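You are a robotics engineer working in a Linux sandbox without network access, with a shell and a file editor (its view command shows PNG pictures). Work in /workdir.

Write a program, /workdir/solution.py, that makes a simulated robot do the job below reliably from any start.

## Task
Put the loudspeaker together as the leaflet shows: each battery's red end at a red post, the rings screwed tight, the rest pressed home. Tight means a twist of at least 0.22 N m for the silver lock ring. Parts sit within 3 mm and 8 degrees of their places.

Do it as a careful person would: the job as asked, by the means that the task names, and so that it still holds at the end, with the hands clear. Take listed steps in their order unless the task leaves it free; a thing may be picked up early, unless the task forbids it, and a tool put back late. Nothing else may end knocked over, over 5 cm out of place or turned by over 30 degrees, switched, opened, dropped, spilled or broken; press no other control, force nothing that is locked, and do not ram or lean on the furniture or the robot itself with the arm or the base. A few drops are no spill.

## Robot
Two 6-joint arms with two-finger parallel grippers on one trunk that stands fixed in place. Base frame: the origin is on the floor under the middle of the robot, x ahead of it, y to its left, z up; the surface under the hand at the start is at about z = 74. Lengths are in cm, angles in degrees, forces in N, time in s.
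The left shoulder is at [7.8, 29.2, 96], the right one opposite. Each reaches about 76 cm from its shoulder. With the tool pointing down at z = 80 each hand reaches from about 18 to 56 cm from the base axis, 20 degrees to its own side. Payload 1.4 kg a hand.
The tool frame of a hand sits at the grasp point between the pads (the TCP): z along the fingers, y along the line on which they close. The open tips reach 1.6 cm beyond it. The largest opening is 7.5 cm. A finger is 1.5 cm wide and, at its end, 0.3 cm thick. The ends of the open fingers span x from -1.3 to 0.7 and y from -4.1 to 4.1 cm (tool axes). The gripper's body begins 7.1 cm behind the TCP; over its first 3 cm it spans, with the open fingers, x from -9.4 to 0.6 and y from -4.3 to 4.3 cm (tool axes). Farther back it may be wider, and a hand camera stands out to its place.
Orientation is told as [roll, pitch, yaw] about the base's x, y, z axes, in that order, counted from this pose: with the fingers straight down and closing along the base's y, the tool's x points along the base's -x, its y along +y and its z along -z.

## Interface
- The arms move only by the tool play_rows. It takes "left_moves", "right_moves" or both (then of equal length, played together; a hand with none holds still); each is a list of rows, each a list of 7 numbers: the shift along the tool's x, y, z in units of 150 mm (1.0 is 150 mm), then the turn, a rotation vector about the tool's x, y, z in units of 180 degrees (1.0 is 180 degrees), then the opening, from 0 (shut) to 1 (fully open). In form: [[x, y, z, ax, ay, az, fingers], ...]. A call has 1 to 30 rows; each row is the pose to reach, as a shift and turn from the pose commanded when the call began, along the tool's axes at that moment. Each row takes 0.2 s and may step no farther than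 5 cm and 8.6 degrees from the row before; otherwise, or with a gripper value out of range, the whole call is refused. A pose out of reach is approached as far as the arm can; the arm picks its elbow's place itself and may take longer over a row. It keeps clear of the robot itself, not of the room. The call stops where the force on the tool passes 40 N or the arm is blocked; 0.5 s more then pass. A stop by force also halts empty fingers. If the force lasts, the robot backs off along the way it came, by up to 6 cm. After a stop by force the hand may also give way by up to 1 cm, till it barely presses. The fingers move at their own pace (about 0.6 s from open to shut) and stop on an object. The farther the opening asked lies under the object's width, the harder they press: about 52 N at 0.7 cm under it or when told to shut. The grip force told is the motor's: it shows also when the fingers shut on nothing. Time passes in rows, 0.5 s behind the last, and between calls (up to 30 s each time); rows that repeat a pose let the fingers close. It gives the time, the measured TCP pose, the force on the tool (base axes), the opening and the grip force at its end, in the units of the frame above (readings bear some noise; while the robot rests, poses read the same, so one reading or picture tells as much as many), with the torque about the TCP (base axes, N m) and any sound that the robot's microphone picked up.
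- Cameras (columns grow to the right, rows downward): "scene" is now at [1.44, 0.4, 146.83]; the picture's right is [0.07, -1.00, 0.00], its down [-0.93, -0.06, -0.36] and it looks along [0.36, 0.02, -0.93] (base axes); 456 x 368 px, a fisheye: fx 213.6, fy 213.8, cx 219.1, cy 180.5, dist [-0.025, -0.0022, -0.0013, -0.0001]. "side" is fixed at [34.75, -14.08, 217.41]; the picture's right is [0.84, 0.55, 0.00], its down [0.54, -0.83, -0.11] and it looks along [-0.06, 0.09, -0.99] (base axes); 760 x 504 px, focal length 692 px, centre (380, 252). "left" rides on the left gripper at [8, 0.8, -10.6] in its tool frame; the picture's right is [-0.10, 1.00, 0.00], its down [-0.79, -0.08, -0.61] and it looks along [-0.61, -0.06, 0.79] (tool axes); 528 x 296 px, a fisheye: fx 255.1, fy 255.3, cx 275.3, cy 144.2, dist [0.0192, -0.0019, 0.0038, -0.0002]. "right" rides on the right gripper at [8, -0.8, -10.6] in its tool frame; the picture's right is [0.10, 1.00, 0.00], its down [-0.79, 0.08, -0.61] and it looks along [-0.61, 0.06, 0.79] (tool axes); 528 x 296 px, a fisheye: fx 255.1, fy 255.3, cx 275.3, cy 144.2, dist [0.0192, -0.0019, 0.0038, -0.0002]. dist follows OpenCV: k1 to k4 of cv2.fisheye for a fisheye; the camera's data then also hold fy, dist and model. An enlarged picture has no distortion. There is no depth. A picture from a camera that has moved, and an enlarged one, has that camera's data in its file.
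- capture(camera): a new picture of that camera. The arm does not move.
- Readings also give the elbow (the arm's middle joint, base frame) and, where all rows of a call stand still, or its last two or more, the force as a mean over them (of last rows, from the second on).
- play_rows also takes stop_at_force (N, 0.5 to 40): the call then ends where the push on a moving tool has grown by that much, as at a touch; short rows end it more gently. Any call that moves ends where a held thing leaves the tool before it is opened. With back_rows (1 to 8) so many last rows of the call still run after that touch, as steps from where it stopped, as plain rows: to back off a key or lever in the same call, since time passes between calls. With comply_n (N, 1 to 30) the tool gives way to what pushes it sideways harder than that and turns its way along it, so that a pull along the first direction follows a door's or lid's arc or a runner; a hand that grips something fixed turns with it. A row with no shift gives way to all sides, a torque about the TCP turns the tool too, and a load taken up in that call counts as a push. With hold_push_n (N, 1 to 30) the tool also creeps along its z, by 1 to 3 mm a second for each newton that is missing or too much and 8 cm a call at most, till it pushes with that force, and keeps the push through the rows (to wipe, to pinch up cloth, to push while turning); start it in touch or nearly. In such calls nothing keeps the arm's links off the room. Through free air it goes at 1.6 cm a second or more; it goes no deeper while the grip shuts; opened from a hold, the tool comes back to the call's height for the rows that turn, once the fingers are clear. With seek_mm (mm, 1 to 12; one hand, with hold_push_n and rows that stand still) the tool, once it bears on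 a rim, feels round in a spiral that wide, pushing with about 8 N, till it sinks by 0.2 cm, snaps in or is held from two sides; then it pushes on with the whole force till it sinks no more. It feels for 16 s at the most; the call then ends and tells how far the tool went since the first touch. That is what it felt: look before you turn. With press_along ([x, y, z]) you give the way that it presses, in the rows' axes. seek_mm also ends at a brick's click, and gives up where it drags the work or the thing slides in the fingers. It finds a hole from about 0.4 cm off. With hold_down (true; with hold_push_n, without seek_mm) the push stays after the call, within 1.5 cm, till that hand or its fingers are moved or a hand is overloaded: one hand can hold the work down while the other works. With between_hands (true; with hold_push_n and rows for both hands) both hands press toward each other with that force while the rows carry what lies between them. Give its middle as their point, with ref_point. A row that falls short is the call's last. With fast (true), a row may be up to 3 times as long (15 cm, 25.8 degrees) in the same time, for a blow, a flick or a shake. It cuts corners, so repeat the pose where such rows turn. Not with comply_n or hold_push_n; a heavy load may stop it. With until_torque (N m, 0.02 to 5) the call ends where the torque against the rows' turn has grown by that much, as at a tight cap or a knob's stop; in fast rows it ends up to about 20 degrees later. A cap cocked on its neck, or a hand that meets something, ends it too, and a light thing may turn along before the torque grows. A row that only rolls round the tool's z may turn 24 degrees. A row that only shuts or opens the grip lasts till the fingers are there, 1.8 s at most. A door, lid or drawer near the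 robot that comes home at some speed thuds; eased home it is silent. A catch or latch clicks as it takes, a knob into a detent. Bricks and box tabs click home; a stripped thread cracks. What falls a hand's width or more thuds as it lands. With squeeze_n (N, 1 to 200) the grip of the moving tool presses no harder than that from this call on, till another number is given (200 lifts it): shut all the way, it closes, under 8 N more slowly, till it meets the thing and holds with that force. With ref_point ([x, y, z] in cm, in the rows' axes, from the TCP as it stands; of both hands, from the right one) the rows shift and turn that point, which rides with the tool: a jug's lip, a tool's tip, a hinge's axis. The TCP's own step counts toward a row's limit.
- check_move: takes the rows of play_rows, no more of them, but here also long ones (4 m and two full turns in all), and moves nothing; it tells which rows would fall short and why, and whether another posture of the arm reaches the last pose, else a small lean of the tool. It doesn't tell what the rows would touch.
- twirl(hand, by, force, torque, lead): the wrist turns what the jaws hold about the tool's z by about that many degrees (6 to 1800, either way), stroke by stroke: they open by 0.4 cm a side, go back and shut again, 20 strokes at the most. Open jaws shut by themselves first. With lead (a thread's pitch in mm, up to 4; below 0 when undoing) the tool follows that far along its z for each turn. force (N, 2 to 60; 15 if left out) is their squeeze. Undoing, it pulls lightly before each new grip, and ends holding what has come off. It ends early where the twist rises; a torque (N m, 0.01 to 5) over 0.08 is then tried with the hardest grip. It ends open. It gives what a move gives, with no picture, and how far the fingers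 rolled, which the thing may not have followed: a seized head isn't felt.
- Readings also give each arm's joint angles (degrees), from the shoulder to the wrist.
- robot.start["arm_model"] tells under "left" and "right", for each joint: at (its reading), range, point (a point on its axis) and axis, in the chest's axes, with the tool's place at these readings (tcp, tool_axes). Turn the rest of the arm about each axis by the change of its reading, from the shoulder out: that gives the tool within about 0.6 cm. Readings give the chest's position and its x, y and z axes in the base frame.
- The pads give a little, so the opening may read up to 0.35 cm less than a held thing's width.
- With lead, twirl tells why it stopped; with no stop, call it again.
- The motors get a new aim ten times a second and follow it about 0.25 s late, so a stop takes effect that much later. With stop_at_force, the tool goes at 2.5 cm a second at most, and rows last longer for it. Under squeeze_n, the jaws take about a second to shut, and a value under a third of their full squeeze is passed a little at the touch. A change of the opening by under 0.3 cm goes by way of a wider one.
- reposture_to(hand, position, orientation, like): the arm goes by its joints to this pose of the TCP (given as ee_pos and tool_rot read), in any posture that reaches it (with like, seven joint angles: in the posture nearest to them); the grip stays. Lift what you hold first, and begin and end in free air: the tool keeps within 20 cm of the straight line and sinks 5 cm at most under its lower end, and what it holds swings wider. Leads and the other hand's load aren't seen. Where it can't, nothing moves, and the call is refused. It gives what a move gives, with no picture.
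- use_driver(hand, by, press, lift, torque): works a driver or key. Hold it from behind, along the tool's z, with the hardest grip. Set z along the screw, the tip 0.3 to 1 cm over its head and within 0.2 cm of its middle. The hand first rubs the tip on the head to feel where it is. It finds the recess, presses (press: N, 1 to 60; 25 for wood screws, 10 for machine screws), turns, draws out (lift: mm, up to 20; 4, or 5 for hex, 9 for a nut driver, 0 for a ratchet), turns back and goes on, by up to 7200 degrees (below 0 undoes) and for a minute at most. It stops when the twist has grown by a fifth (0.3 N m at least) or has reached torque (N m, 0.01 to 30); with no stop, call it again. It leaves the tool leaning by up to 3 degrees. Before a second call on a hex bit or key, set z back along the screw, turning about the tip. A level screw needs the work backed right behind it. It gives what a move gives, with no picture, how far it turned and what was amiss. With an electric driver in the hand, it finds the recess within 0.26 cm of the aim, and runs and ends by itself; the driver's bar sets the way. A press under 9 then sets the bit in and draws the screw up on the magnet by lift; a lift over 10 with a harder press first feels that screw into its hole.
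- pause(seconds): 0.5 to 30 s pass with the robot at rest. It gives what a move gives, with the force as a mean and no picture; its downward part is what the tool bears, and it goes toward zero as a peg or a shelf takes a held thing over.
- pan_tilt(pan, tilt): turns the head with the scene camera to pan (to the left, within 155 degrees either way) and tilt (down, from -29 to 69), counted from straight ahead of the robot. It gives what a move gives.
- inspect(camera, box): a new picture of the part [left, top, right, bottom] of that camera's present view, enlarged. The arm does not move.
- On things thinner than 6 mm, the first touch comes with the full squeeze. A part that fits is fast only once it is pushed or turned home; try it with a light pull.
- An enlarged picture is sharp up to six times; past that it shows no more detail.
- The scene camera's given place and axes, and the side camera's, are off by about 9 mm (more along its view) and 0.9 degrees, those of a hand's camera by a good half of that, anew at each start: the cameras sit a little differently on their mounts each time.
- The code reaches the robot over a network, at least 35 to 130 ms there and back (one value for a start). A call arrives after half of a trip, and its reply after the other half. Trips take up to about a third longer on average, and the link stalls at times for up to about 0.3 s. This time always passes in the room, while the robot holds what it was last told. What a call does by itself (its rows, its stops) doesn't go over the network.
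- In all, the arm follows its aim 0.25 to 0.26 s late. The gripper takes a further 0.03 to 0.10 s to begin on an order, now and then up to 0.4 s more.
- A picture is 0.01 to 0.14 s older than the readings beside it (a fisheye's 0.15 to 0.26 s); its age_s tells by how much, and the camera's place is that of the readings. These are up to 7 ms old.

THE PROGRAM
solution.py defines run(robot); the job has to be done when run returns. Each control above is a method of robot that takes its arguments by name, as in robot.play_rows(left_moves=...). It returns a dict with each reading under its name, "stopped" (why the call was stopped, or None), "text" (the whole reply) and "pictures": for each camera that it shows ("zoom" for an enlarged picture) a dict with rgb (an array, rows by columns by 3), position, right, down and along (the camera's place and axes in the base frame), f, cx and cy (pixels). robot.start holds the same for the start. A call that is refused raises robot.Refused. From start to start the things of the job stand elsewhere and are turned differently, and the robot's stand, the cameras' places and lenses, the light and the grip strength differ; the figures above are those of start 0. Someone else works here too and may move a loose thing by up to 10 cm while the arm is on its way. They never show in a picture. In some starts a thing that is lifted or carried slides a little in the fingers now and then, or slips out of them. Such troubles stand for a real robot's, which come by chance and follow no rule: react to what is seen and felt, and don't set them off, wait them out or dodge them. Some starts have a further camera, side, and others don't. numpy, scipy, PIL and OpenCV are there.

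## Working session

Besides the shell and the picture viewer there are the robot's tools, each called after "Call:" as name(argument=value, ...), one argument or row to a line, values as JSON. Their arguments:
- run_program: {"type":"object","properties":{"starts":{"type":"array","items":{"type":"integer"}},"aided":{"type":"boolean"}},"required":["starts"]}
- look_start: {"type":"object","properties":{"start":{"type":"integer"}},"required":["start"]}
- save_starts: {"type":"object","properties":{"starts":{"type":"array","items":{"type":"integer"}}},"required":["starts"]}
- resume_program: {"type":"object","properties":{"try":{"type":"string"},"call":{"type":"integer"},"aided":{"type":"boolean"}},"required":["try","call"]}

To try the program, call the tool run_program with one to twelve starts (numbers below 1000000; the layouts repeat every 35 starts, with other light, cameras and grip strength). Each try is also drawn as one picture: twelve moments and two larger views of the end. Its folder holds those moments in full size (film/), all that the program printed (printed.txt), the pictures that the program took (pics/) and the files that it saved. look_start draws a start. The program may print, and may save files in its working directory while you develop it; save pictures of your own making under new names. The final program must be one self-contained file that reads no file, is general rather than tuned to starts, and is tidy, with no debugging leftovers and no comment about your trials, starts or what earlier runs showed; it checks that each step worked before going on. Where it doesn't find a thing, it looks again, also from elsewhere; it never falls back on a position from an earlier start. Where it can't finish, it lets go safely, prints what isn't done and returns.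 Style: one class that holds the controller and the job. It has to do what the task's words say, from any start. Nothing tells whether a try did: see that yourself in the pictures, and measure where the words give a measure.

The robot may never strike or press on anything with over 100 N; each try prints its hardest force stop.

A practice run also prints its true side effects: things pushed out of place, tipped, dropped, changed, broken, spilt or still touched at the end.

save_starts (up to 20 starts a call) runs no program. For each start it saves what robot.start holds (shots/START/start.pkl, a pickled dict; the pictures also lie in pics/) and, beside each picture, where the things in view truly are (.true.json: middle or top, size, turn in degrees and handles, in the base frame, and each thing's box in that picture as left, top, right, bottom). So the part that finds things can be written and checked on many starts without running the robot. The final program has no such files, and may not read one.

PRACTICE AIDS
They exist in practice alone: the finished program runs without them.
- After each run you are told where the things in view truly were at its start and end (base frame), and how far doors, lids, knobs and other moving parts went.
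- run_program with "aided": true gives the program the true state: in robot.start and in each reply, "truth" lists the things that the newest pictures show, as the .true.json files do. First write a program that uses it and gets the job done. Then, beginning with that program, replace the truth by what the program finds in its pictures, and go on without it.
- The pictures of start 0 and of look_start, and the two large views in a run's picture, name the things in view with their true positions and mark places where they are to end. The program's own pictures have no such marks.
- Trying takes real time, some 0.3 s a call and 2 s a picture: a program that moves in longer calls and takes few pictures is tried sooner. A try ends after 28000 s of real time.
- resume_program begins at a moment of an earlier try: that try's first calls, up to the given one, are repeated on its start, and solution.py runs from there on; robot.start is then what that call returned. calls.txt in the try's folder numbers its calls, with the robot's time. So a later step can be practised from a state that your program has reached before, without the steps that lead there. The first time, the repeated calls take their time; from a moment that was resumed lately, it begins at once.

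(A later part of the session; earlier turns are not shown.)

```bash
cd /workdir && cat src/30_parts.py src/35_planning.py
```

```text
# ---------------------------------------------------------------- the kit

TABLE, MAT, TABLE_EDGE, LEAFLET = 74.0, 75.1, -28.5, 20.5
BAY, COLLAR, DECK = 6.62, 7.1, 3.6
PINS = [(2.47, 9.97), (2.47, -9.97)]
PEGS = [(1.71, 1.8), (0.61, -1.8)]
SHAFT, PORT, TWEETER_HOLES = (-1.4, 0), (1.4, 0), [(0, 2.75), (0, -2.75)]
# Boxes on both sides of the jig's middle line: range ahead, range aside, height over the mat.
FIXTURES = [((-21.45, 7.5), (0, 29.9), 0.0), ((-19.1, -18.6), (6.4, 10.6), 0.45), ((-17.0, -16.5), (6.4, 10.6), 0.45),
            ((-19.3, -16.3), (0, 1.8), 0.8), ((-1.3, 24), (31.9, 70), 5.6), ((1, 22), (35, 70), 9.0)]


def case_solids():
    solids = [block(DARK, (5.97, 24.52), 0, 0.38, corner=0.5), block(DARK, (5.97, 21), 0.38, 2.38, corner=0.5),
              block(AIR, (5.44, 20.47), 0.38, 2.38, corner=0.24)]
    for side, pin, peg in zip((1, -1), PINS, PEGS):
        bay = (0, side * BAY)
        solids += [block(DARK, (3.53, 0.33), 0.38, 2.84, (0, side * 11.4)),
                   block(DARK, (2.52, 7.08), 0.38, 1.02, bay), block(AIR, (2.02, 6.58), 0.38, 1.02, bay),
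                   block(DARK, (4.02, 0.54), 0.38, 0.78, (0, side * 1.8)), rod(LIGHT, 0.24, 0.78, 1.5, peg, 0.1),
                   rod(DARK, 0.5, 0.38, 2.38, pin), rod(DARK, 0.195, 2.38, 3.02, pin, 0.1)]
        for end in (1, -1):
            solids += [block(METAL, (1.2, 0.22), 1.02, 1.89, (0, side * BAY + end * 3.4)),
                       block(LIGHT, (0.586, 2.775), 0, 0.325, (end * 3.353, side * 11.458)),
                       block(LIGHT, (2.2, 0.586), 0, 0.325, (end * 1.96, side * 12.553))]
    return solids


def baffle_solids():
    solids = [lathe(TEAL, [(0.48, 0), (0.55, 0.07), (0.55, 1.13), (0.48, 1.2)], core=(2.45, 9.95))]
    for at in (0, COLLAR), (0, -COLLAR):
        solids += [rod(TEAL, 2.366, 1.2, 2.0, at, 0.07), lathe(AIR, [(2.12, 0), (2.12, 1.93), (2.19, 2.001)], at)]
    for radius, places in (0.8, TWEETER_HOLES + [PORT]), (0.324, [SHAFT]), (0.23, PINS):
        solids += [lathe(AIR, [(radius, 0), (radius, 1.13), (radius + 0.07, 1.201)], at) for at in places]
    return solids


def board_solids():
    return [block(BLUE, (4.4, 5.0), 0, 0.16, corner=0.285), *(rod(AIR, 0.25, 0, 0.16, at) for at in PEGS),
            block(METAL, (1.38, 1.38), 0.16, 1.39, SHAFT), rod(METAL, 0.293, 1.39, 4.0, SHAFT, 0.08),
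            rod(METAL, 0.32, 0.16, 0.91, (-0.5, 1.8)), rod(METAL, 0.32, 0.16, 0.91, (-1.4, 1.8)),
            block(DARK, (0.98, 0.98), 0.16, 0.23, (0.5, 0))]


SOLIDS = {
    'case': case_solids(),
    'battery': [lathe(PURPLE, [(0.81, 0.02), (0.9, 0.11), (0.9, 4.85)]), rod(RED, 0.9, 4.85, 6.38, bevel=0.09),
                paint(rod(METAL, 0.8, 0, 0.1)), paint(rod(METAL, 0.8, 6.3, 6.4)), rod(METAL, 0.353, 6.3, 6.49)],
    'board': board_solids(),
    'baffle': baffle_solids(),
    'woofer': [lathe(METAL, [(1.18, 0), (1.26, 0.08), (1.26, 0.8)]),
               lathe(DARK, [(1.33, 0.8), (2.2, 1.7), (2.2, 1.92), (2.35, 1.921), (2.35, 2.53), (2.28, 2.6)]),
               rod(AIR, 1.97, 2.41, 2.6), lathe(AIR, [(0.55, 2.1), (1.59, 2.41)]), paint(rod(YELLOW, 1.59, 2.0, 2.42)),
               paint(rod(DARK, 0.55, 2.0, 2.42))],
    'ring': [rod(METAL, 2.8, 0, 1.9, bevel=0.07),
             lathe(AIR, [(2.53, 0), (2.53, 1.3), (2.14, 1.301), (2.14, 1.54), (2.41, 1.541), (2.41, 1.9)])],
    'grille': [lathe(DARK, [(2.27, 0), (2.35, 0.08), (2.35, 0.9), (2.25, 1.0)])],
    'tweeter': [lathe(DARK, [(0.7, 0), (0.8, 0.1), (0.8, 1.0)]), rod(ORANGE, 1.15, 1.0, 1.9, bevel=0.08),
                paint(rod(METAL, 1.2, 1.8, 1.9)), rod(DARK, 0.743, 1.8, 1.9)],
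    'tube': [lathe(LIGHT, [(0.72, 0), (0.8, 0.08), (0.8, 1.42), (1.0, 1.421), (1.0, 2.2)]),
             lathe(AIR, [(0.59, 0), (0.59, 2.04), (0.75, 2.201)]), paint(rod(DARK, 0.68, 0.1, 2.0))],
    'knob': [rod(YELLOW, 0.88, 0, 1.5, bevel=0.1), rod(AIR, 0.32, 0, 1.1)],
    'bumper': [block(ORANGE, (5.8, 1.6), 0, 3.2, corner=0.42), block(AIR, (3.8, 0.54), 0, 2.6)],
}


@lru_cache(None)
def shape_of(kind):
    return build_shape(SOLIDS[kind], 0.2 if kind in ('case', 'baffle') else 0.1)


def middle_of(thing):
    return apply(thing.pose, shape_of(thing.kind).middle)


def hold(width, centre, reach, closing=Y, bearings=(0,), cost=0.0):
    """Two opposite patches that the pads can pinch; `reach` is their half size, across and along."""
    frames = [shift(centre) @ turn(Z, bearing) @ swing(Y, closing) for bearing in bearings]
    return Record(width=width, frames=frames, reach=reach, cost=cost)


def part(marks, seats, entry, snug, holds, spins=36, rests=(0, 180), let_go=0.0, push=10.0, presses=(), twist=2.0,
         mouth=None):
    """What the job needs to know of a kind of part.

    `marks` are its telling colours, `rests` the tilts at which it can lie and `spins` its symmetry.
    Heights over the seat: at `entry` it first meets the kit, at `mouth` (if that is lower) its own
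    hole or blade, under `snug` it is well in, and from `let_go` it may be released and pushed home at
    its `presses`.  It is set in with up to `push` newtons, lined up within `twist` degrees.
    """
    return Record(marks=marks, seats=seats, entry=entry, snug=snug, holds=holds, rests=rests, let_go=let_go, push=push,
                  presses=presses, twist=twist, mouth=mouth or entry,
                  spins=np.array([turn(Z, 360 * k / spins) for k in range(spins)]))


def press(point, opening=0.0, closing=None):
    """A place where the two fingertips push a part home, and the line they must then lie on, if any."""
    return Record(point=np.array(point, float), opening=opening, closing=closing)


ALL_ROUND, BOTH_WAYS = range(0, 360, 15), (0, 180)
PARTS = {
    'battery': part([PURPLE, RED], [shift(0, y, 1.3) @ turn(X, 90) @ shift(0, 0, -3.25) for y in (BAY, -BAY)], 1.4, 0.8,
                    [hold(1.8, (0, 0, 3.25), (0, 1.2)), hold(6.5, (0, 0, 3.25), (0.5, 0.5), Z, BOTH_WAYS, 3)],
                    rests=(90,), let_go=0.8, push=5, presses=[press((0, 0.83, 3.25), 0.7, X)], twist=1.5),
    'board': part([BLUE], [shift(0, 0, 0.8)], 0.75, 0.25, [hold(0.59, (*SHAFT, 2.8), (0, 1.1), bearings=ALL_ROUND)],
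                  spins=1, rests=(0,), push=4, twist=1.0),
    'baffle': part([TEAL], [shift(0, 0, 2.4)], 2.4, 0.35,
                   [hold(4.73, (0, y, 1.6), (0, 0.33), bearings=ALL_ROUND) for y in (COLLAR, -COLLAR)],
                   spins=1, rests=(0,), push=5, presses=[press((0.8, y, 1.2)) for y in (4.1, -4.1)], twist=0.4),
    'woofer': part([DARK, YELLOW], [shift(0, y, 2.5) for y in (COLLAR, -COLLAR)], 1.0, 0.35,
                   [hold(4.7, (0, 0, 2.26), (0, 0.28)), hold(2.5, (0, 0, 0.42), (0, 0.35), cost=2)],
                   rests=(0, 59, 180), let_go=0.25, push=4),
    'ring': part([], [shift(0, y, 3.8) for y in (COLLAR, -COLLAR)], 1.3, 0.65, [hold(5.6, (0, 0, 0.95), (0, 0.85))],
                 rests=(0, 90, 180), push=4),
    'grille': part([DARK], [shift(0, y, 5.33) for y in (COLLAR, -COLLAR)], 0.4, 0.2, [hold(4.7, (0, 0, 0.5), (0, 0.4))],
                   rests=(0, 90), presses=[press((0, 0, 1.0), 2.0)]),
    'tweeter': part([ORANGE, DARK], [shift(*at, DECK - 1.0) for at in TWEETER_HOLES], 1.0, 0.55,
                    [hold(2.3, (0, 0, 1.42), (0, 0.4)), hold(1.6, (0, 0, 0.52), (0, 0.42), cost=2),
                     hold(1.9, (0, 0, 0.95), (0.5, 0.5), Z, BOTH_WAYS, 2)],
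                    rests=(0, 70, 180), let_go=0.5, presses=[press((0, 0, 1.9), 1.5)]),
    'tube': part([], [shift(*PORT, DECK - 1.42)], 1.42, 0.85,
                 [hold(2.0, (0, 0, 1.8), (0, 0.38)), hold(2.2, (0, 0, 1.1), (0.55, 0.55), Z, BOTH_WAYS, 2)],
                 rests=(0, 81, 180), let_go=0.8, presses=[press((0, 0, 2.2), 1.45)]),
    'knob': part([YELLOW], [shift(*SHAFT, 3.72)], 1.05, 0.55,
                 [hold(1.76, (0, 0, 0.72), (0, 0.65)), hold(1.5, (0, 0, 0.75), (0.5, 0.5), Z, BOTH_WAYS, 2)],
                 rests=(0, 90, 180), let_go=0.5, presses=[press((0, 0, 1.5), 0.3)]),
    'bumper': part([ORANGE], [shift(0, y, 0.4) for y in (11.42, -11.42)], 3.2, 1.55,
                   [hold(1.6, (0, 0, 1.6), (2.4, 1.5)), hold(5.8, (0, 0, 1.6), (0.4, 1.5), X, cost=0.5),
                    hold(3.2, (0, 0, 1.6), (2.4, 0.7), Z, BOTH_WAYS, 1)],
                   spins=2, rests=(0, 90, 180), let_go=1.5, presses=[press((0, 0, 3.2))], twist=1.0, mouth=2.44),
}


# ---------------------------------------------------------------- heights and clearance

CELL = 0.125
MAP_CORNER, MAP_SIZE = np.array([0.0, -70.0]), (760, 1120)
MARGINS = (0.04, 0.15, 0.3, 0.6, 1.2, 2.4)
CROWDING = (np.inf, 3.0, 1.0, 0.4, 0.15, 0.0)


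def cells_of(points):
    cell = ((points[..., :2] - MAP_CORNER) / CELL).astype(np.int32)
    return cell[..., 0].clip(0, MAP_SIZE[0] - 1), cell[..., 1].clip(0, MAP_SIZE[1] - 1)


def widened(heights, radius):
    size = 2 * int(round(radius / CELL)) + 1
    return cv2.dilate(heights, cv2.getStructuringElement(cv2.MORPH_ELLIPSE, (size, size)))


def relief(ground, things):
    """Height maps of the ground with the things on it, one for each margin of safety."""
    sure, loose = ground.copy(), np.zeros_like(ground)
    for thing in things:
        points = apply(thing.pose, shape_of(thing.kind).skin)
        np.maximum.at(sure if thing.seated else loose, cells_of(points), points[:, 2])
    heights = np.maximum(sure, widened(loose, 0.25))
    return np.array([widened(heights, margin) + np.float32(margin) for margin in MARGINS])


def gaps(heights, tools, points):
    """The least height of points, carried by each of a stack of tool poses, over a height map."""
    spots = np.einsum('nij,pj->npi', tools[:, :3, :3].astype(np.float32), points.astype(np.float32), optimize=True)
    spots += tools[:, None, :3, 3].astype(np.float32)
    return (spots[..., 2] - heights[cells_of(spots)]).min(1)


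def crowding_cost(maps, tools, narrow, wide):
    """How close the hand comes to anything at each pose; infinite where it would touch."""
    cost = np.zeros(len(tools))
    for points, spare in zip(gripper_points(round(narrow, 1), round(wide, 1)), (0, 2)):
        near = np.flatnonzero(np.isfinite(cost))
        for level in range(4 - spare // 2, -1, -1):
            near = near[gaps(maps[level + spare], tools[near], points) < 0] if len(near) else near
            cost[near] += CROWDING[level]
    return cost


def body_clearance(hand, tools):
    """How far a hand keeps from the robot's platform and from its own shoulder."""
    x, y, z = np.moveaxis(tools[..., :3, :3] @ HAND_CORNERS.T + tools[..., :3, 3:], -2, 0)
    platform = np.maximum(x - 16.8 + (y / 30) ** 2, z - 85.4)
    return np.minimum(np.minimum(platform, x - 5), np.hypot(x - 6, y - 30 * SIDES[hand]) - 5.8).min(-1)


def posture_cost(arm, tools):
    """How awkward each of a stack of tool poses is for an arm; infinite where it is out of reach."""
    true = solve_joints(arm.name, shift(-arm.errors[BASE]) @ tools)
    read = true - joint_errors(arm, true)
    room = np.minimum(read - JOINT_LOW, JOINT_HIGH - read)
    room[:, 2] = np.minimum(room[:, 2], true[:, 2] - JOINT_LOW[2])
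    cost = np.sum((1 - room / [12, 12, 35, 12, 12, 25]).clip(0) ** 2 * [2, 2, 4, 2, 2, 2], -1)
    lean = np.degrees(np.arcsin(-tools[:, 2, 0].clip(-1, 1)))
    cost += ((lean - 12) / 22) ** 2 + (tools[:, 2, 1] / 0.3) ** 2
    cost[(room.min(-1) < 2) | (tools[:, 2, 2] > -0.5)] = np.inf
    near = np.flatnonzero(np.isfinite(cost) & (tools[:, 0, 3] < 42))
    clearance = np.minimum(body_clearance(arm.name, forward(arm.name, read[near])),
                           body_clearance(arm.name, tools[near]) + 2)
    cost[near] += np.where(clearance < 1.5, np.inf, (1 - clearance / 5).clip(0) * 4)
    return cost


def way_out(tools):
    """The direction in which the jaws leave a thing: as nearly upward as their faces allow."""
    closing = tools[..., :3, 1]
    return unit(Z - closing * closing[..., 2:])


def stance_cost(arm, maps, tools, width, spare):
    """The cost of working at each tool pose with the jaws `spare` wider than a thing."""
    above = tools.copy()
    above[:, :3, 3] += 2.5 * way_out(tools)
    cost = np.maximum(posture_cost(arm, tools), posture_cost(arm, above))
    able = np.flatnonzero(np.isfinite(cost))
    cost[able] += crowding_cost(maps, tools[able], width, min(width + spare, 7.5))
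    return cost


# ---------------------------------------------------------------- grasps

FINGERTIP = np.array([0.45, 0, 1.6])
ATTITUDES = np.array([tool_attitude(yaw, tilt, roll) for yaw in range(-120, 121, 10)
                      for tilt in range(0, 56, 5) for roll in (0, -8, 8, -16, 16, -24, 24)])


@lru_cache(None)
def grasps_of(kind):
    """Ways to hold a part: tool poses in its frame, with their widths and costs."""
    specks = shape_of(kind).specks
    tools, widths, costs = [], [], []
    for pinch in PARTS[kind].holds:
        across, along = pinch.reach
        patch = np.array([(x, 0, z) for x in np.linspace(-across, across, 15 if across else 1)
                          for z in np.linspace(-along, along, 15)])
        for swung in range(-180, 180, 6 if len(pinch.frames) < 3 else 9):
            attitude = turn(Y, swung) @ TOOL_DOWN
            for tool, cost in pinches(attitude, patch, pinch.reach):
                for frame in pinch.frames:
                    local = apply(inverse(frame @ tool), specks)
                    beside = np.abs(local[:, 1]) - pinch.width / 2
                    if not np.any((beside > 0.08) & (beside < 2) & (depth_in_finger(local) > -0.15)):
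                        tools.append(frame @ tool)
                        widths.append(pinch.width)
                        costs.append(1.5 * (cost + pinch.cost))
    return Record(tools=np.array(tools), widths=np.array(widths), costs=np.array(costs), rough=False)


def pinches(attitude, patch, reach):
    """Places of the tool, at one attitude, at which the pads cover enough of a patch."""
    found = {}
    for down in (Z, -Z, X, -X):
        ahead = -down @ attitude[:3, 2]
        if ahead < 0.55:
            continue
        aside = np.cross(Y, down)
        tip = attitude[:3, :3] @ [0.05 - 0.45 * down @ attitude[:3, 0], 0, 1.6]
        half, broad = np.abs(down)[[0, 2]] @ reach, np.abs(aside)[[0, 2]] @ reach
        for offset in (0,) if broad < 1 else (0, broad - 0.6, 0.6 - broad):
            for depth in (0.3, 0.45, 0.6, 0.8, 1.1, 1.5):
                tool = shift(down * (half - depth) + aside * offset - tip) @ attitude
                local = apply(inverse(tool), patch)
                inside = depth_in_finger(local) * (local[:, 0] > -1.0)
                if inside.max() > 0.15 and depth < 2 * half + 0.85:
                    span = length(np.ptp(local[inside > 0.05], axis=0))
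                    cost = 0.12 / inside.max() ** 2 * 0.5 + 0.5 / (span + 0.1) + 0.2 * abs(offset)
                    found[depth, offset, tuple(down)] = tool, cost
    return found.values()


def facing_axes(kind, closings):
    """For directions in a part's frame, the nearest ones along which jaws lie flat on it."""
    sideways = closings * [1, 1, 0]
    if len(PARTS[kind].spins) < 3:
        sideways *= np.abs(sideways) == np.abs(sideways).max(-1, keepdims=True)
    endwise = np.abs(closings[..., 2:]) > np.linalg.norm(sideways, axis=-1, keepdims=True)
    return unit(np.where(endwise, closings * Z, sideways))


def rough_grasps(arm, thing):
    """Grasps with the jaws askew to a part, for one that lies where no square grasp reaches."""
    shape = shape_of(thing.kind)
    size, top = shape.high - shape.low, apply(thing.pose, shape.points)[:, 2].max()
    lengthwise = np.eye(3)[size.argmax()] * (size.max() - np.median(size)) / 2
    aims = apply(thing.pose, shape.middle + np.outer((0, -1, 1), lengthwise))
    aims = np.vstack([aims, np.maximum(aims, [-np.inf, -np.inf, top - 0.55])])
    tools = np.vstack([shift(aim) @ ATTITUDES @ shift(-0.1, 0, -1.3) for aim in aims])
    costs = np.repeat([6, 7, 7, 7.5, 8.5, 8.5], len(ATTITUDES))
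    postures, tools = posture_cost(arm, tools), inverse(thing.pose) @ tools
    closings = tools[:, :3, 1]
    skew = np.degrees(np.arccos(np.sum(closings * facing_axes(thing.kind, closings), 1).clip(0, 1)))
    costs = costs + (skew / 16) ** 2
    best = np.argsort(postures + costs)[:min(600, np.isfinite(postures).sum())]
    tools, costs = tools[best], costs[best]
    local = np.einsum('nji,npj->npi', tools[:, :3, :3], shape.specks - tools[:, None, :3, 3])
    sides = np.where(depth_in_finger(local) > -0.25, local[..., 1], np.nan)
    low, high = np.fmin.reduce(sides, 1), np.fmax.reduce(sides, 1)
    tools[:, :3, 3] += tools[:, :3, 1] * (low + high)[:, None] / 2
    fits = high - low < 6.2
    return Record(tools=tools[fits], widths=np.ceil(5 * (high - low)[fits]) / 5, costs=costs[fits], rough=True)


def squared(kind, grip):
    """The pose of a part in the hand once the jaws have turned it square to them."""
    face = grip[:3, :3] @ facing_axes(kind, grip[1, :3])
    grip = shift(Z) @ swing(face, Y) @ shift(-Z) @ grip
    return shift(0, -apply(grip, shape_of(kind).middle)[1], 0) @ grip


# ---------------------------------------------------------------- seating

HANDY_SPOTS = [(33, 0), (44, 0), (34, 20), (34, -20), (46, 20), (46, -20)]
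DETOUR = 12.0
PATIENCE = 4500.0
NUDGES = [(0, 0), (0, 0), (0.1, 0), (-0.1, 0), (0, 0.1), (0, -0.1)]
SCREW_STEP, RING_SQUEEZE, TIGHT = 8, 13.0, 0.28


def open_way(grasps, costs):
    """A way that leaves it for later where the part is laid down."""
    return Record(grasps=grasps, costs=costs, poses=[None] * len(costs), final=np.zeros(len(costs), bool))


def wiggles(force):
    """Rows of sideways force and of twist that work a caught part into its seat."""
    steps = np.arange(16)
    sways = np.c_[np.cos(steps * np.pi / 4), np.sin(steps * np.pi / 4), 0.08 * np.sin(steps * np.pi / 4)]
    return [*(force * sways * np.minimum((steps + 2) / 8, 1)[:, None]), (0, 0, 0), (0, 0, 0)]


def deviation(kind, pose, seat):
    """How far a part is beside its seat and over it, and by how many degrees it is turned."""
    middle = shape_of(kind).middle
    off = apply(pose, middle) - apply(seat, middle)
    spins = PARTS[kind].spins
    degrees = angle(pose[:3, 2], seat[:3, 2]) if len(spins) > 2 else min(apart(pose, spun)[1] for spun in seat @ spins)
    return length(off[:2]), off[2], degrees


def nearly_seated(kind, pose, seat):
    aside, high, degrees = deviation(kind, pose, seat)
    return aside < 0.6 and high < max(PARTS[kind].entry, 0.5) and degrees < 15
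```

```bash
cd /workdir && cat src/28_arm.py src/25_gripper.py; cat dev/debug.py
```

```text
# ---------------------------------------------------------------- the arms

SIDES = {'left': 1, 'right': -1}
TOOL_DOWN = np.diag([-1.0, 1, -1, 1])
WRIST = np.array([-4.4, 0, -16.63])
LINKS = [((6, 0, 96), Z), ((2, 0, 0), Y), ((0, 0, 26.4), Y), ((24.5, 0, 6), Y), ((0, 0, -7.4), X), ((0, 0, 0), Z)]
JOINT_LOW = np.array([-100, -80, -68, -176, -86, -116])
JOINT_HIGH = np.array([100, 110, 80, -4, 86, 116])


def joint_frames(hand, joints):
    """The frame behind each joint, and last the tool's, for one set of angles or a stack of them."""
    pose, frames = shift(0, 30 * SIDES[hand], 0), []
    for (link, axis), joint in zip(LINKS, np.radians(joints).T):
        cross = np.zeros((4, 4))
        cross[:3, :3] = np.cross(np.eye(3), axis)
        pose = pose @ (shift(link) + np.multiply.outer(np.sin(joint), cross)
                       + np.multiply.outer(1 - np.cos(joint), cross @ cross))
        frames.append(pose)
    return frames + [pose @ TOOL_DOWN @ shift(-WRIST)]


def forward(hand, joints):
    return joint_frames(hand, joints)[-1]


def solve_joints(hand, tools):
    """Joint angles for a tool pose or a stack of them; the elbow reads too straight where out of reach."""
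    wrist = tools[..., :3, 3] + tools[..., :3, :3] @ WRIST - [6, 30 * SIDES[hand], 96]
    pan = np.arctan2(wrist[..., 1], wrist[..., 0])
    axes, cos, sin = tools[..., :3, :3] * [-1, 1, -1], np.cos(pan)[..., None], np.sin(pan)[..., None]
    out, across = cos * axes[..., 0, :] + sin * axes[..., 1, :], cos * axes[..., 1, :] - sin * axes[..., 0, :]
    pitch = np.arctan2(out[..., 2], axes[..., 2, 2])
    roll, spin = -np.arcsin(across[..., 2].clip(-1, 1)), np.arctan2(across[..., 0], across[..., 1])
    x = np.hypot(wrist[..., 0], wrist[..., 1]) - 2 + 7.4 * np.sin(pitch)
    z = wrist[..., 2] + 7.4 * np.cos(pitch)
    upper, fore = 26.4, np.hypot(24.5, 6)
    bend = np.arccos(((x * x + z * z - upper ** 2 - fore ** 2) / (2 * upper * fore)).clip(-1, 1))
    shoulder = np.arctan2(x, z) - np.arctan2(fore * np.sin(bend), upper + fore * np.cos(bend))
    elbow = bend - np.arctan2(24.5, 6)
    return np.degrees(np.stack([pan, shoulder, elbow, pitch - shoulder - elbow, roll, spin], -1))


def read_joints(reply, hand):
    """The joint angles of a reply, refined by the tool's place, which is told more finely."""
    told, side = reply[hand + '_joint angles'], SIDES[hand]
    joints = np.array([-side * told[0], told[1], told[3] - 90, told[4] - 90, side * (told[5] - 90), side * told[6]])
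    point = forward(hand, joints)[:3, 3]
    effects = np.radians(jacobian(hand, joints, point)[:3])
    return joints + effects.T @ np.linalg.solve(effects @ effects.T + 0.01 * np.eye(3), reply[hand + '_ee_pos'] - point)


def tool_attitude(yaw, tilt, roll=0.0):
    """The tool facing `yaw`, its fingers swung forward by `tilt` from straight down."""
    return turn(Z, yaw) @ turn(Y, -tilt) @ turn(X, roll) @ TOOL_DOWN


# What is unknown about an arm: joint offsets, sag under its weight, the place of its base, and a
# remainder (shift and turn of the tool) that holds only near the present posture.
OFFSET, SAG, BASE, REMAINDER = slice(0, 6), slice(6, 12), slice(12, 15), slice(15, 21)
ERROR_SPREAD = np.r_[1.5, 1.5, 2, 3, 3, 3, 0, 0.5, 0.5, 1, 1, 0.5, 1.2, 1.2, 0.4, [0.16] * 3, [0.008] * 3]
STIFFNESS = np.radians([80, 80, 80, 10, 10, 10])
GIVE = 0.03  # cm a newton that a pushing tool reads lower than it is
LEARNING = np.array([0.4, 0.3, 0.3, 0.7, 0.7, 0.7])
RUN_UP = np.array([0.3, 0.85, 0.6, 0.65, 0.65, 0.65])


def burden(joints):
    """The weight that each joint bears, in rough shares."""
    shoulder, elbow, pitch = np.radians(np.cumsum(joints[..., 1:4], -1)).T
    roll, spin = np.radians(joints[..., 4:]).T
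    return np.array([0 * spin, np.sin(shoulder), np.cos(elbow), -np.sin(pitch), -np.sin(roll) * np.cos(pitch),
                     np.sin(pitch) * np.sin(spin)]).T


def friction(joints):
    """How far each joint trails its command."""
    return np.array([0.28, 0.6, 0.5, 0.55, 0.5, 0.5]) + np.array([0, 1.0, 0.25, 0, 0, 0]) * np.abs(burden(joints))


def joint_errors(arm, joints):
    return arm.errors[OFFSET] + arm.errors[SAG] * burden(joints)


def true_joints(arm):
    return arm.joints + joint_errors(arm, arm.joints)


def true_tool(arm):
    tool = shift(arm.errors[BASE]) @ forward(arm.name, true_joints(arm))
    return motion_about(tool[:3, 3], arm.errors[REMAINDER]) @ tool


def true_joints_for(arm, tool):
    return solve_joints(arm.name, shift(-arm.errors[BASE]) @ motion_about(tool[:3, 3], -arm.errors[REMAINDER]) @ tool)


def read_joints_for(arm, tool):
    true = true_joints_for(arm, tool)
    return true - joint_errors(arm, true - joint_errors(arm, true - arm.errors[OFFSET]))


def swung_up(arm, tool, height):
    """The pose from which the shoulder alone lowers the tool by `height` to `tool`."""
    motion = jacobian(arm.name, true_joints_for(arm, tool), tool[:3, 3] - arm.errors[BASE])[:, 1]
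    return motion_about(tool[:3, 3], motion * height / motion[2]) @ tool


def jacobian(hand, joints, point):
    """Shift of a point on the tool (cm) and the tool's turn for each radian of each joint."""
    frames = joint_frames(hand, joints)
    axes = [frame[:3, :3] @ axis for frame, (_, axis) in zip(frames, LINKS)]
    return np.array([np.r_[np.cross(axis, point - frame[:3, 3]), axis] for frame, axis in zip(frames, axes)]).T


def joint_effects(arm, point):
    return np.radians(jacobian(arm.name, true_joints(arm), point - arm.errors[BASE]))


def error_effects(arm, point):
    """How each of an arm's errors shifts and turns the hand about a point."""
    per_degree = joint_effects(arm, point)
    remainder = np.eye(6)
    remainder[:3, 3:] = np.cross(np.eye(3), point - true_tool(arm)[:3, 3]).T
    return np.hstack([per_degree, per_degree * burden(arm.joints), np.eye(6, 3), remainder])


def fewest_joints(effects, miss):
    """Joint steps that remove most of a miss (in tolerances), leaving coarse or needless joints alone."""
    scatter = np.array([0.07, 0.2, 0.35, 0.06, 0.06, 0.08])
    best = np.inf, None
    for choice in range(1, 64):
        used = (choice >> np.arange(6)) % 2 == 1
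        step = np.zeros(6)
        step[used] = np.linalg.solve(effects[:, used].T @ effects[:, used] + 0.15 * np.eye(used.sum()),
                                     effects[:, used].T @ miss)
        cost = length(miss - effects @ step) ** 2 + length(effects * scatter * used) ** 2 * 0.5
        best = min(best, (cost + 0.15 * step @ step + 0.03 * used.sum(), step), key=lambda item: item[0])
    return best[1]


# ---------------------------------------------------------------- the gripper's shape

FINGER_OUTLINE = np.array([(0.65, 2.03, -4.21), (0.64, 0.755, -1.14), (0.62, 0.283, 1.55), (0.62, 0.13, 1.62),
                           (0.54, 0.01, 1.616), (-0.47, 0.006, 1.593), (-1.745, 0.007, 0.18), (-4.4, 0.185, -2.75)])
FINGER_SECTIONS = [(1.62, -0.47, 0.63, 0.3), (-1.14, -2.95, 0.65, 0.76), (-5.6, -7.0, 0.7, 2.65)]


def finger_edges(opening):
    """Edge samples of the fingers' outline as the hand's camera sees it."""
    points, tangents = [], []
    for side in (1, -1):
        corners = (FINGER_OUTLINE + [0, opening / 2, 0]) * [1, side, 1]
        for a, b in zip(corners, corners[1:]):
            count = int(length(b - a) / 0.12) + 2
            points.append(a + (np.arange(count)[:, None] + 0.5) / count * (b - a))
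            tangents.append(np.tile(unit(b - a), (count, 1)))
    points = np.vstack(points)
    return points, np.vstack(tangents), np.full(len(points), 0.12), np.zeros((len(points), 3), np.float32)


def box_corners(xs, ys, zs):
    return np.array([(x, y, z) for x in xs for y in ys for z in zs], float)


def gripper_pieces(opening):
    """Convex pieces, as corners in the tool frame: two tips, two finger roots and the slide."""
    pieces = []
    for sections in zip(FINGER_SECTIONS, FINGER_SECTIONS[1:]):
        for side in (1, -1):
            pieces.append(np.vstack([box_corners((back, front), side * (opening / 2 + np.array([0, thick])), [z])
                                     for z, back, front, thick in sections]))
    half = max(4.6, opening / 2 + 2.8)
    return pieces + [box_corners((-9.4, 0.9), (-half, half), (-5.5, -9.5))]


def mask_convex(view, pieces, margin):
    """Marks what convex pieces cover, and `margin` pixels round them, as unusable."""
    for corners in pieces:
        hull = cv2.convexHull(project(view, corners).clip(-9000, 9000).astype(np.int32))
        cv2.fillConvexPoly(view.usable, hull, 0)
        cv2.polylines(view.usable, [hull], True, 0, 2 * margin + 1)


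CAMERA_BOX = box_corners((6.6, 9.4), (-2.1, 2.1), (-9.2, -12.2))
HAND_CORNERS = np.vstack([CAMERA_BOX, gripper_pieces(7.5)[-1], box_corners((-8, -0.5), (-3.5, 3.5), [-21]),
                          box_corners([0], (-4, 4), [1.6])])


def filled(corners, gap):
    """Points on the sides of a box with eight corners, about `gap` apart."""
    grid = corners.reshape(2, 2, 2, 3)
    counts = [int(np.linalg.norm(np.diff(grid, axis=k), axis=-1).max() / gap) + 2 for k in range(3)]
    blends = [np.c_[np.linspace(1, 0, n), np.linspace(0, 1, n)] for n in counts]
    points = np.einsum('ai,bj,ck,ijkd->abcd', *blends, grid)
    side = np.ones(counts, bool)
    side[1:-1, 1:-1, 1:-1] = False
    return points[side]


@lru_cache(None)
def gripper_points(narrow, wide):
    """Points on the fingertips and on the rest of the hand while the jaws move between two openings."""
    tips, rest = [], [filled(gripper_pieces(wide)[-1], 2.0), filled(CAMERA_BOX, 1.5),
                      filled(box_corners((-8, -0.5), (-3.5, 3.5), (-10, -21)), 3.6),
                      np.linspace((1, 0, -11), (6.5, 0, -11), 5)]
    for side in (1, -1):
        for z in np.arange(1.62, -5.6, -0.3):
            back, front, thick = (np.interp(-z, *np.array(FINGER_SECTIONS).T[[0, k]] * [[-1], [1]]) for k in (1, 2, 3))
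            xs = np.linspace(back, front, 4 if z > 1.5 else 3)
            if z > -1.2:
                tips += [(x, side * (wide / 2 + thick), z) for x in xs]
                tips += [(x, side * narrow / 2, z) for x in (xs if z > 1.5 else (back, front))]
            elif round(z / 0.3) % 2:
                rest.append([(x, side * y, z) for x in xs for y in (narrow / 2, wide / 2 + thick)])
    return np.array(tips), np.vstack(rest)


def depth_in_finger(points):
    """How far points lie inside the outline of a finger's face."""
    x, z = points[..., 0], points[..., 2]
    return np.minimum(np.minimum(0.63 - x, 1.6 - z), 0.744 * (x + 0.47) + 0.668 * (1.6 - z))


# ======== development only
import time, pickle, os, traceback, zlib, base64
np.set_printoptions(precision=2, suppress=True, linewidth=250)
DBG = Record(n=0, truth=[], t=0, t0=time.time(), calls=0, cpu=time.process_time(), job=None, last={}, keep=False)
LOGF, JLOG = open('log.txt', 'w'), open('joints.txt', 'w')
_print = print
def say(*a):
    s = ' '.join(map(str, a))
    while '  ' in s: s = s.replace('  ', ' ')
    _print(f'[{DBG.calls} {DBG.t:.0f}s]', s.replace('[ ', '[').replace(' ]', ']'), file=LOGF, flush=True)
def print(*a): say('PRINT', *a)
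def deg(six): return np.r_[six[:3], np.degrees(six[3:])]
def attitude(T): return f'lean {np.degrees(np.arcsin(-T[2, 0])):.0f} roll {np.degrees(np.arcsin(T[2, 1])):.0f} yaw {wrap(heading(T[:3, 1]) - 90):.0f}'
class Spy:
    def __init__(s, robot):
        s.r = robot; s.Refused = robot.Refused; s.start = dict(robot.start)
        if 'left_ee_pos' not in s.start: s.start.update(s.pause(seconds=.5))
    def __getattr__(s, name):
        def call(**k):
            if time.time() - DBG.t0 > CFG.get('limit', 1e9): say('PRINT time limit'); raise SystemExit
            try: r = getattr(s.r, name)(**k)
            except s.Refused as e:
                DBG.calls += 1; say('  !! refused', name, str(e)[:200]); raise
            DBG.calls += 1; DBG.t = r.get('t', DBG.t)
            if 'left_ee_pos' in r: DBG.last = r
            if r.get('truth'): DBG.truth = r['truth']
            for line in r['text'].split('\n'):
                if any(w in line for w in ('heard', 'out of reach', 'stopped')): say('  !!', line[:160])
            return r
        return call
def overlay(view, edges_at, pose, tag):
    im = (255 * (view.image[..., ::-1].clip(0, 255) / 255) ** .7).astype(np.uint8).copy()
    im[view.usable < .5] //= 2
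    e = moved_edges(edges_at, pose, view.pose[:3, 3]); keep, px, n, w = project_edges(view, e)
    for u in px[::2]: cv2.circle(im, (int(u[0] * 16), int(u[1] * 16)), 8, (0, 0, 255), -1, cv2.LINE_AA, 4)
    cv2.putText(im, tag, (3, 14), 0, .5, (0, 255, 255)); return im
_fit = fit_pose; FITS = [[]]
def fit_pose(view, edges_at, *a, **k):
    r = _fit(view, edges_at, *a, **k)
    if len(FITS) > 1: FITS[-1].append((r, view, edges_at))
    return r
def watch(name, text, before=lambda *a, **k: None, picture=False):
    old = getattr(Assembler, name)
    def new(self, *a, **k):
        FITS.append([]); b = before(self, *a, **k); line = ''; out = None
        try:
            out = old(self, *a, **k)
            try: line = text(self, b, out, *a, **k)
            except Exception: line = 'LOGERR ' + traceback.format_exc()[-300:]
            return out
        except Setback as e: line = 'X'; raise
        finally:
            fits = FITS.pop()
            if picture and fits:
                r, view, edges_at = max(fits, key=lambda f: f[0].merit); DBG.n += 1
                line = f'#{DBG.n} sup {r.support:.2f} m {r.merit:.2f}/{len(fits)} ' + line
                cv2.imwrite(f'f{DBG.n:03d}.jpg', overlay(view, edges_at, r.pose, f'{DBG.n} c{DBG.calls} {name} {r.support:.2f}'))
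            if line: say(name, line)
    setattr(Assembler, name, new)
def world():
    c = DBG.job.case.pose
    return shift(round((c[0, 3] - 2.2) / 5) * 5 + 2.2, round((c[1, 3] - .2) / 5) * 5 + .2, MAT) @ inverse(c)
def truth_of(kind, near):
    c = [t for t in DBG.truth if kind in t['name']]; near = apply(world(), near)
    return min(c, key=lambda t: length(np.array(t['centre']) - near)) if c else None
def true_off(kind, near, point=None):
    t = truth_of(kind, near)
    return f"T {np.array(t['centre']) - apply(world(), near if point is None else point)} tilt {t['tilt']} yaw {t['yaw']}" if t else 'T-'
def rel(p): return apply(inverse(DBG.job.case.pose), p).round(1)
def fread(arm): return np.array(DBG.last.get(arm.name + '_ft_force')).round(0)
watch('calibrate_mount', lambda s, b, o, arm, op: f'{arm.name} {arm.mount[:3, 3]}', picture=True)
watch('calibrate', lambda s, b, o, arm: f'{arm.name} {arm.errors[:15]} gains {arm.gains}')
watch('fix_on_kit', lambda s, b, o, arm, *a: f'{arm.name} {"" if o else "FAILED"} jump {deg(motion_between((0, 0, 1.5), b, true_tool(arm)))}', lambda s, arm, *a: true_tool(arm), True)
watch('fix_in_hand', lambda s, b, o, arm: f'{arm.held.kind} w {arm.width} change {deg(motion_between(shape_of(arm.held.kind).middle, b, arm.held.grip))}', lambda s, arm: arm.held.grip, True)
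watch('fix_on_thing', lambda s, b, o, arm, t, **k: f'{t.kind} change {deg(motion_between(shape_of(t.kind).middle, b, inverse(true_tool(arm)) @ t.pose))} tilt {angle(t.pose[:3, 2], Z):.0f} {true_off(t.kind, middle_of(t))}',
      lambda s, arm, t, **k: inverse(true_tool(arm)) @ t.pose, True)
def _obs(s, b, o, arm, seat):
    t = arm.held; m = shape_of(t.kind).middle; pose = true_tool(arm) @ t.grip
    return f'OFF {deg(motion_between(m, seat, pose))} ' + true_off(t.kind, apply(pose, m), apply(seat, m))
watch('observe', _obs, picture=True)
watch('settle', lambda s, b, o, arm, goal, *a, **k: f'{o} err {deg(motion_between(a[3] if len(a) > 3 else (0, 0, 1.5), goal, true_tool(arm)))}')
watch('bear', lambda s, b, o, arm, goal, point, force, *a: f'{force:.0f}N {"SWAY" * (len(a) > 1)} h {o:.2f} off {motion_between(point, goal, true_tool(arm))[:2]} F {fread(arm)}')
def _plan(p): return f'{p.arm.name} cost {p.cost:.1f} w {p.width} {"final" if p.final else "STOPOVER"}{" ROUGH" * p.way.grasps.rough} from {rel(middle_of(p.thing))} tilt {angle(p.thing.pose[:3, 2], Z):.0f} pick {attitude(p.thing.pose @ p.spin @ p.grasp)} place {p.place is not None and attitude(p.place @ p.grasp)}'
watch('choose', lambda s, b, o, *a: _plan(o) + f' cpu {time.process_time() - b:.0f}', lambda *a: time.process_time())
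watch('pick', lambda s, b, o, plan: 'None' if o is None else _plan(o))
watch('measure_seated', lambda s, b, o, arm, t, seat: f'{t.kind} {np.array(o)} snapped {t.snapped} {true_off(t.kind, apply(seat, shape_of(t.kind).middle))}', picture=True)
watch('put_down', lambda s, b, o, arm, pose: f'done at {rel(pose[:3, 3])} tilt {angle(pose[:3, 2], Z):.0f} {attitude(true_tool(arm))}')
watch('renew_command', lambda s, b, o, arm: f'{arm.name} after {b[1]} moved {arm.joints - b[0]}' * bool(np.abs(arm.joints - b[0]).max() > .3), lambda s, arm: (arm.joints.copy(), arm.unchecked))
watch('survey', lambda s, b, o, k: f'{k} {[rel(middle_of(t)) for t in s.loose(k)]} cpu {time.process_time() - b:.0f}', lambda *a: time.process_time())
watch('press_plan', lambda s, b, o, *a: f'{o.arm.name} {o.cost:.1f} {attitude(o.tool)}')
watch('screw_plan', lambda s, b, o, *a: f'{o.arm.name} {o.cost:.1f} n {len(o.tools)} {attitude(o.tools[0])} .. {attitude(o.tools[-1])}' if np.isfinite(o.cost) else 'inf')
def _ring(s, b, o, arm, tools, squeeze):
    c = apply(tools[0], FINGERTIP)
    return f'squeeze {squeeze:.1f} twist {o:.2f} ' + true_off('ring', c, s.case.pose[:3, 3] + [0, 0, 4.75])
watch('turn_ring', _ring)
def _found(s, b, o, *a, **k):
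    out = []
    for t in s.things:
        if not t.seated:
            u = truth_of(t.kind, middle_of(t)); d = length(np.array(u['centre']) - apply(world(), middle_of(t))) if u else 99
            if d > .5 or (t.kind != 'battery' and abs(u['tilt'] - angle(t.pose[:3, 2], Z)) > 8): out.append(f'WRONG {t.kind} {rel(middle_of(t))} d {d:.1f} tilt {angle(t.pose[:3, 2], Z):.0f}/{u and u["tilt"]}')
    return f'missing {[k for k in PARTS if s.missing(k)]} ' + ' | '.join(out) * bool(DBG.truth)
watch('search_bench', _found)
watch('find_case', lambda s, b, o: f'{s.case.pose[:3, 3]} yaw {heading(s.case.pose[:3, 0]):.1f} gains {s.head.gains}', picture=True)
watch('inspect_speaker', lambda s, b, o: f'{o}')
_aim = Assembler.aim
def aim(self, arm, aims, *a, **k):
    b = arm.joints.copy()
    try: return _aim(self, arm, aims, *a, **k)
    finally: _print(DBG.calls, arm.name[0], traceback.extract_stack(limit=2)[0].name, len(aims), 'from', b, 'first', np.array(aims[0]) - b, 'aim', np.array(aims[-1]) - b, 'got', arm.joints - b, 'F', fread(arm), file=JLOG, flush=True)
Assembler.aim = aim
def dump(job, name):
    state = {k: v for k, v in vars(job).items() if k not in ('robot', 'maps')}
    open(name, 'wb').write(zlib.compress(pickle.dumps((DBG.calls, DBG.n, state))))
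_fit_part = Assembler.fit_part
def fit_part(self, kind, seat):
    i = [k for k, (_, s) in enumerate(self.steps) if s is seat][0]
    dump(self, f'state{i}.pkl'); say(f'===== STEP {i} {kind} real {time.time() - DBG.t0:.0f} cpu {time.process_time() - DBG.cpu:.0f}')
    if i >= CFG.get('stop', 99): raise SystemExit
    return _fit_part(self, kind, seat)
Assembler.fit_part = fit_part
CFG = {}
def run(robot):
    spy = Spy(robot)
    try:
        if 'state' in CFG:
            job = Assembler.__new__(Assembler); DBG.calls, DBG.n, state = pickle.loads(zlib.decompress(base64.b64decode(CFG['state'])))
            vars(job).update(state); job.robot = spy; job.remap(); job.prepare = lambda: None; job.note(spy.start)
        else: job = Assembler(spy)
        DBG.job = job
        CFG.get('main', Assembler.assemble)(job)
    except SystemExit: pass
    except Exception: say('CRASH', traceback.format_exc()); _print('CRASH')
    say(f'END real {time.time() - DBG.t0:.0f} cpu {time.process_time() - DBG.cpu:.0f}')
```

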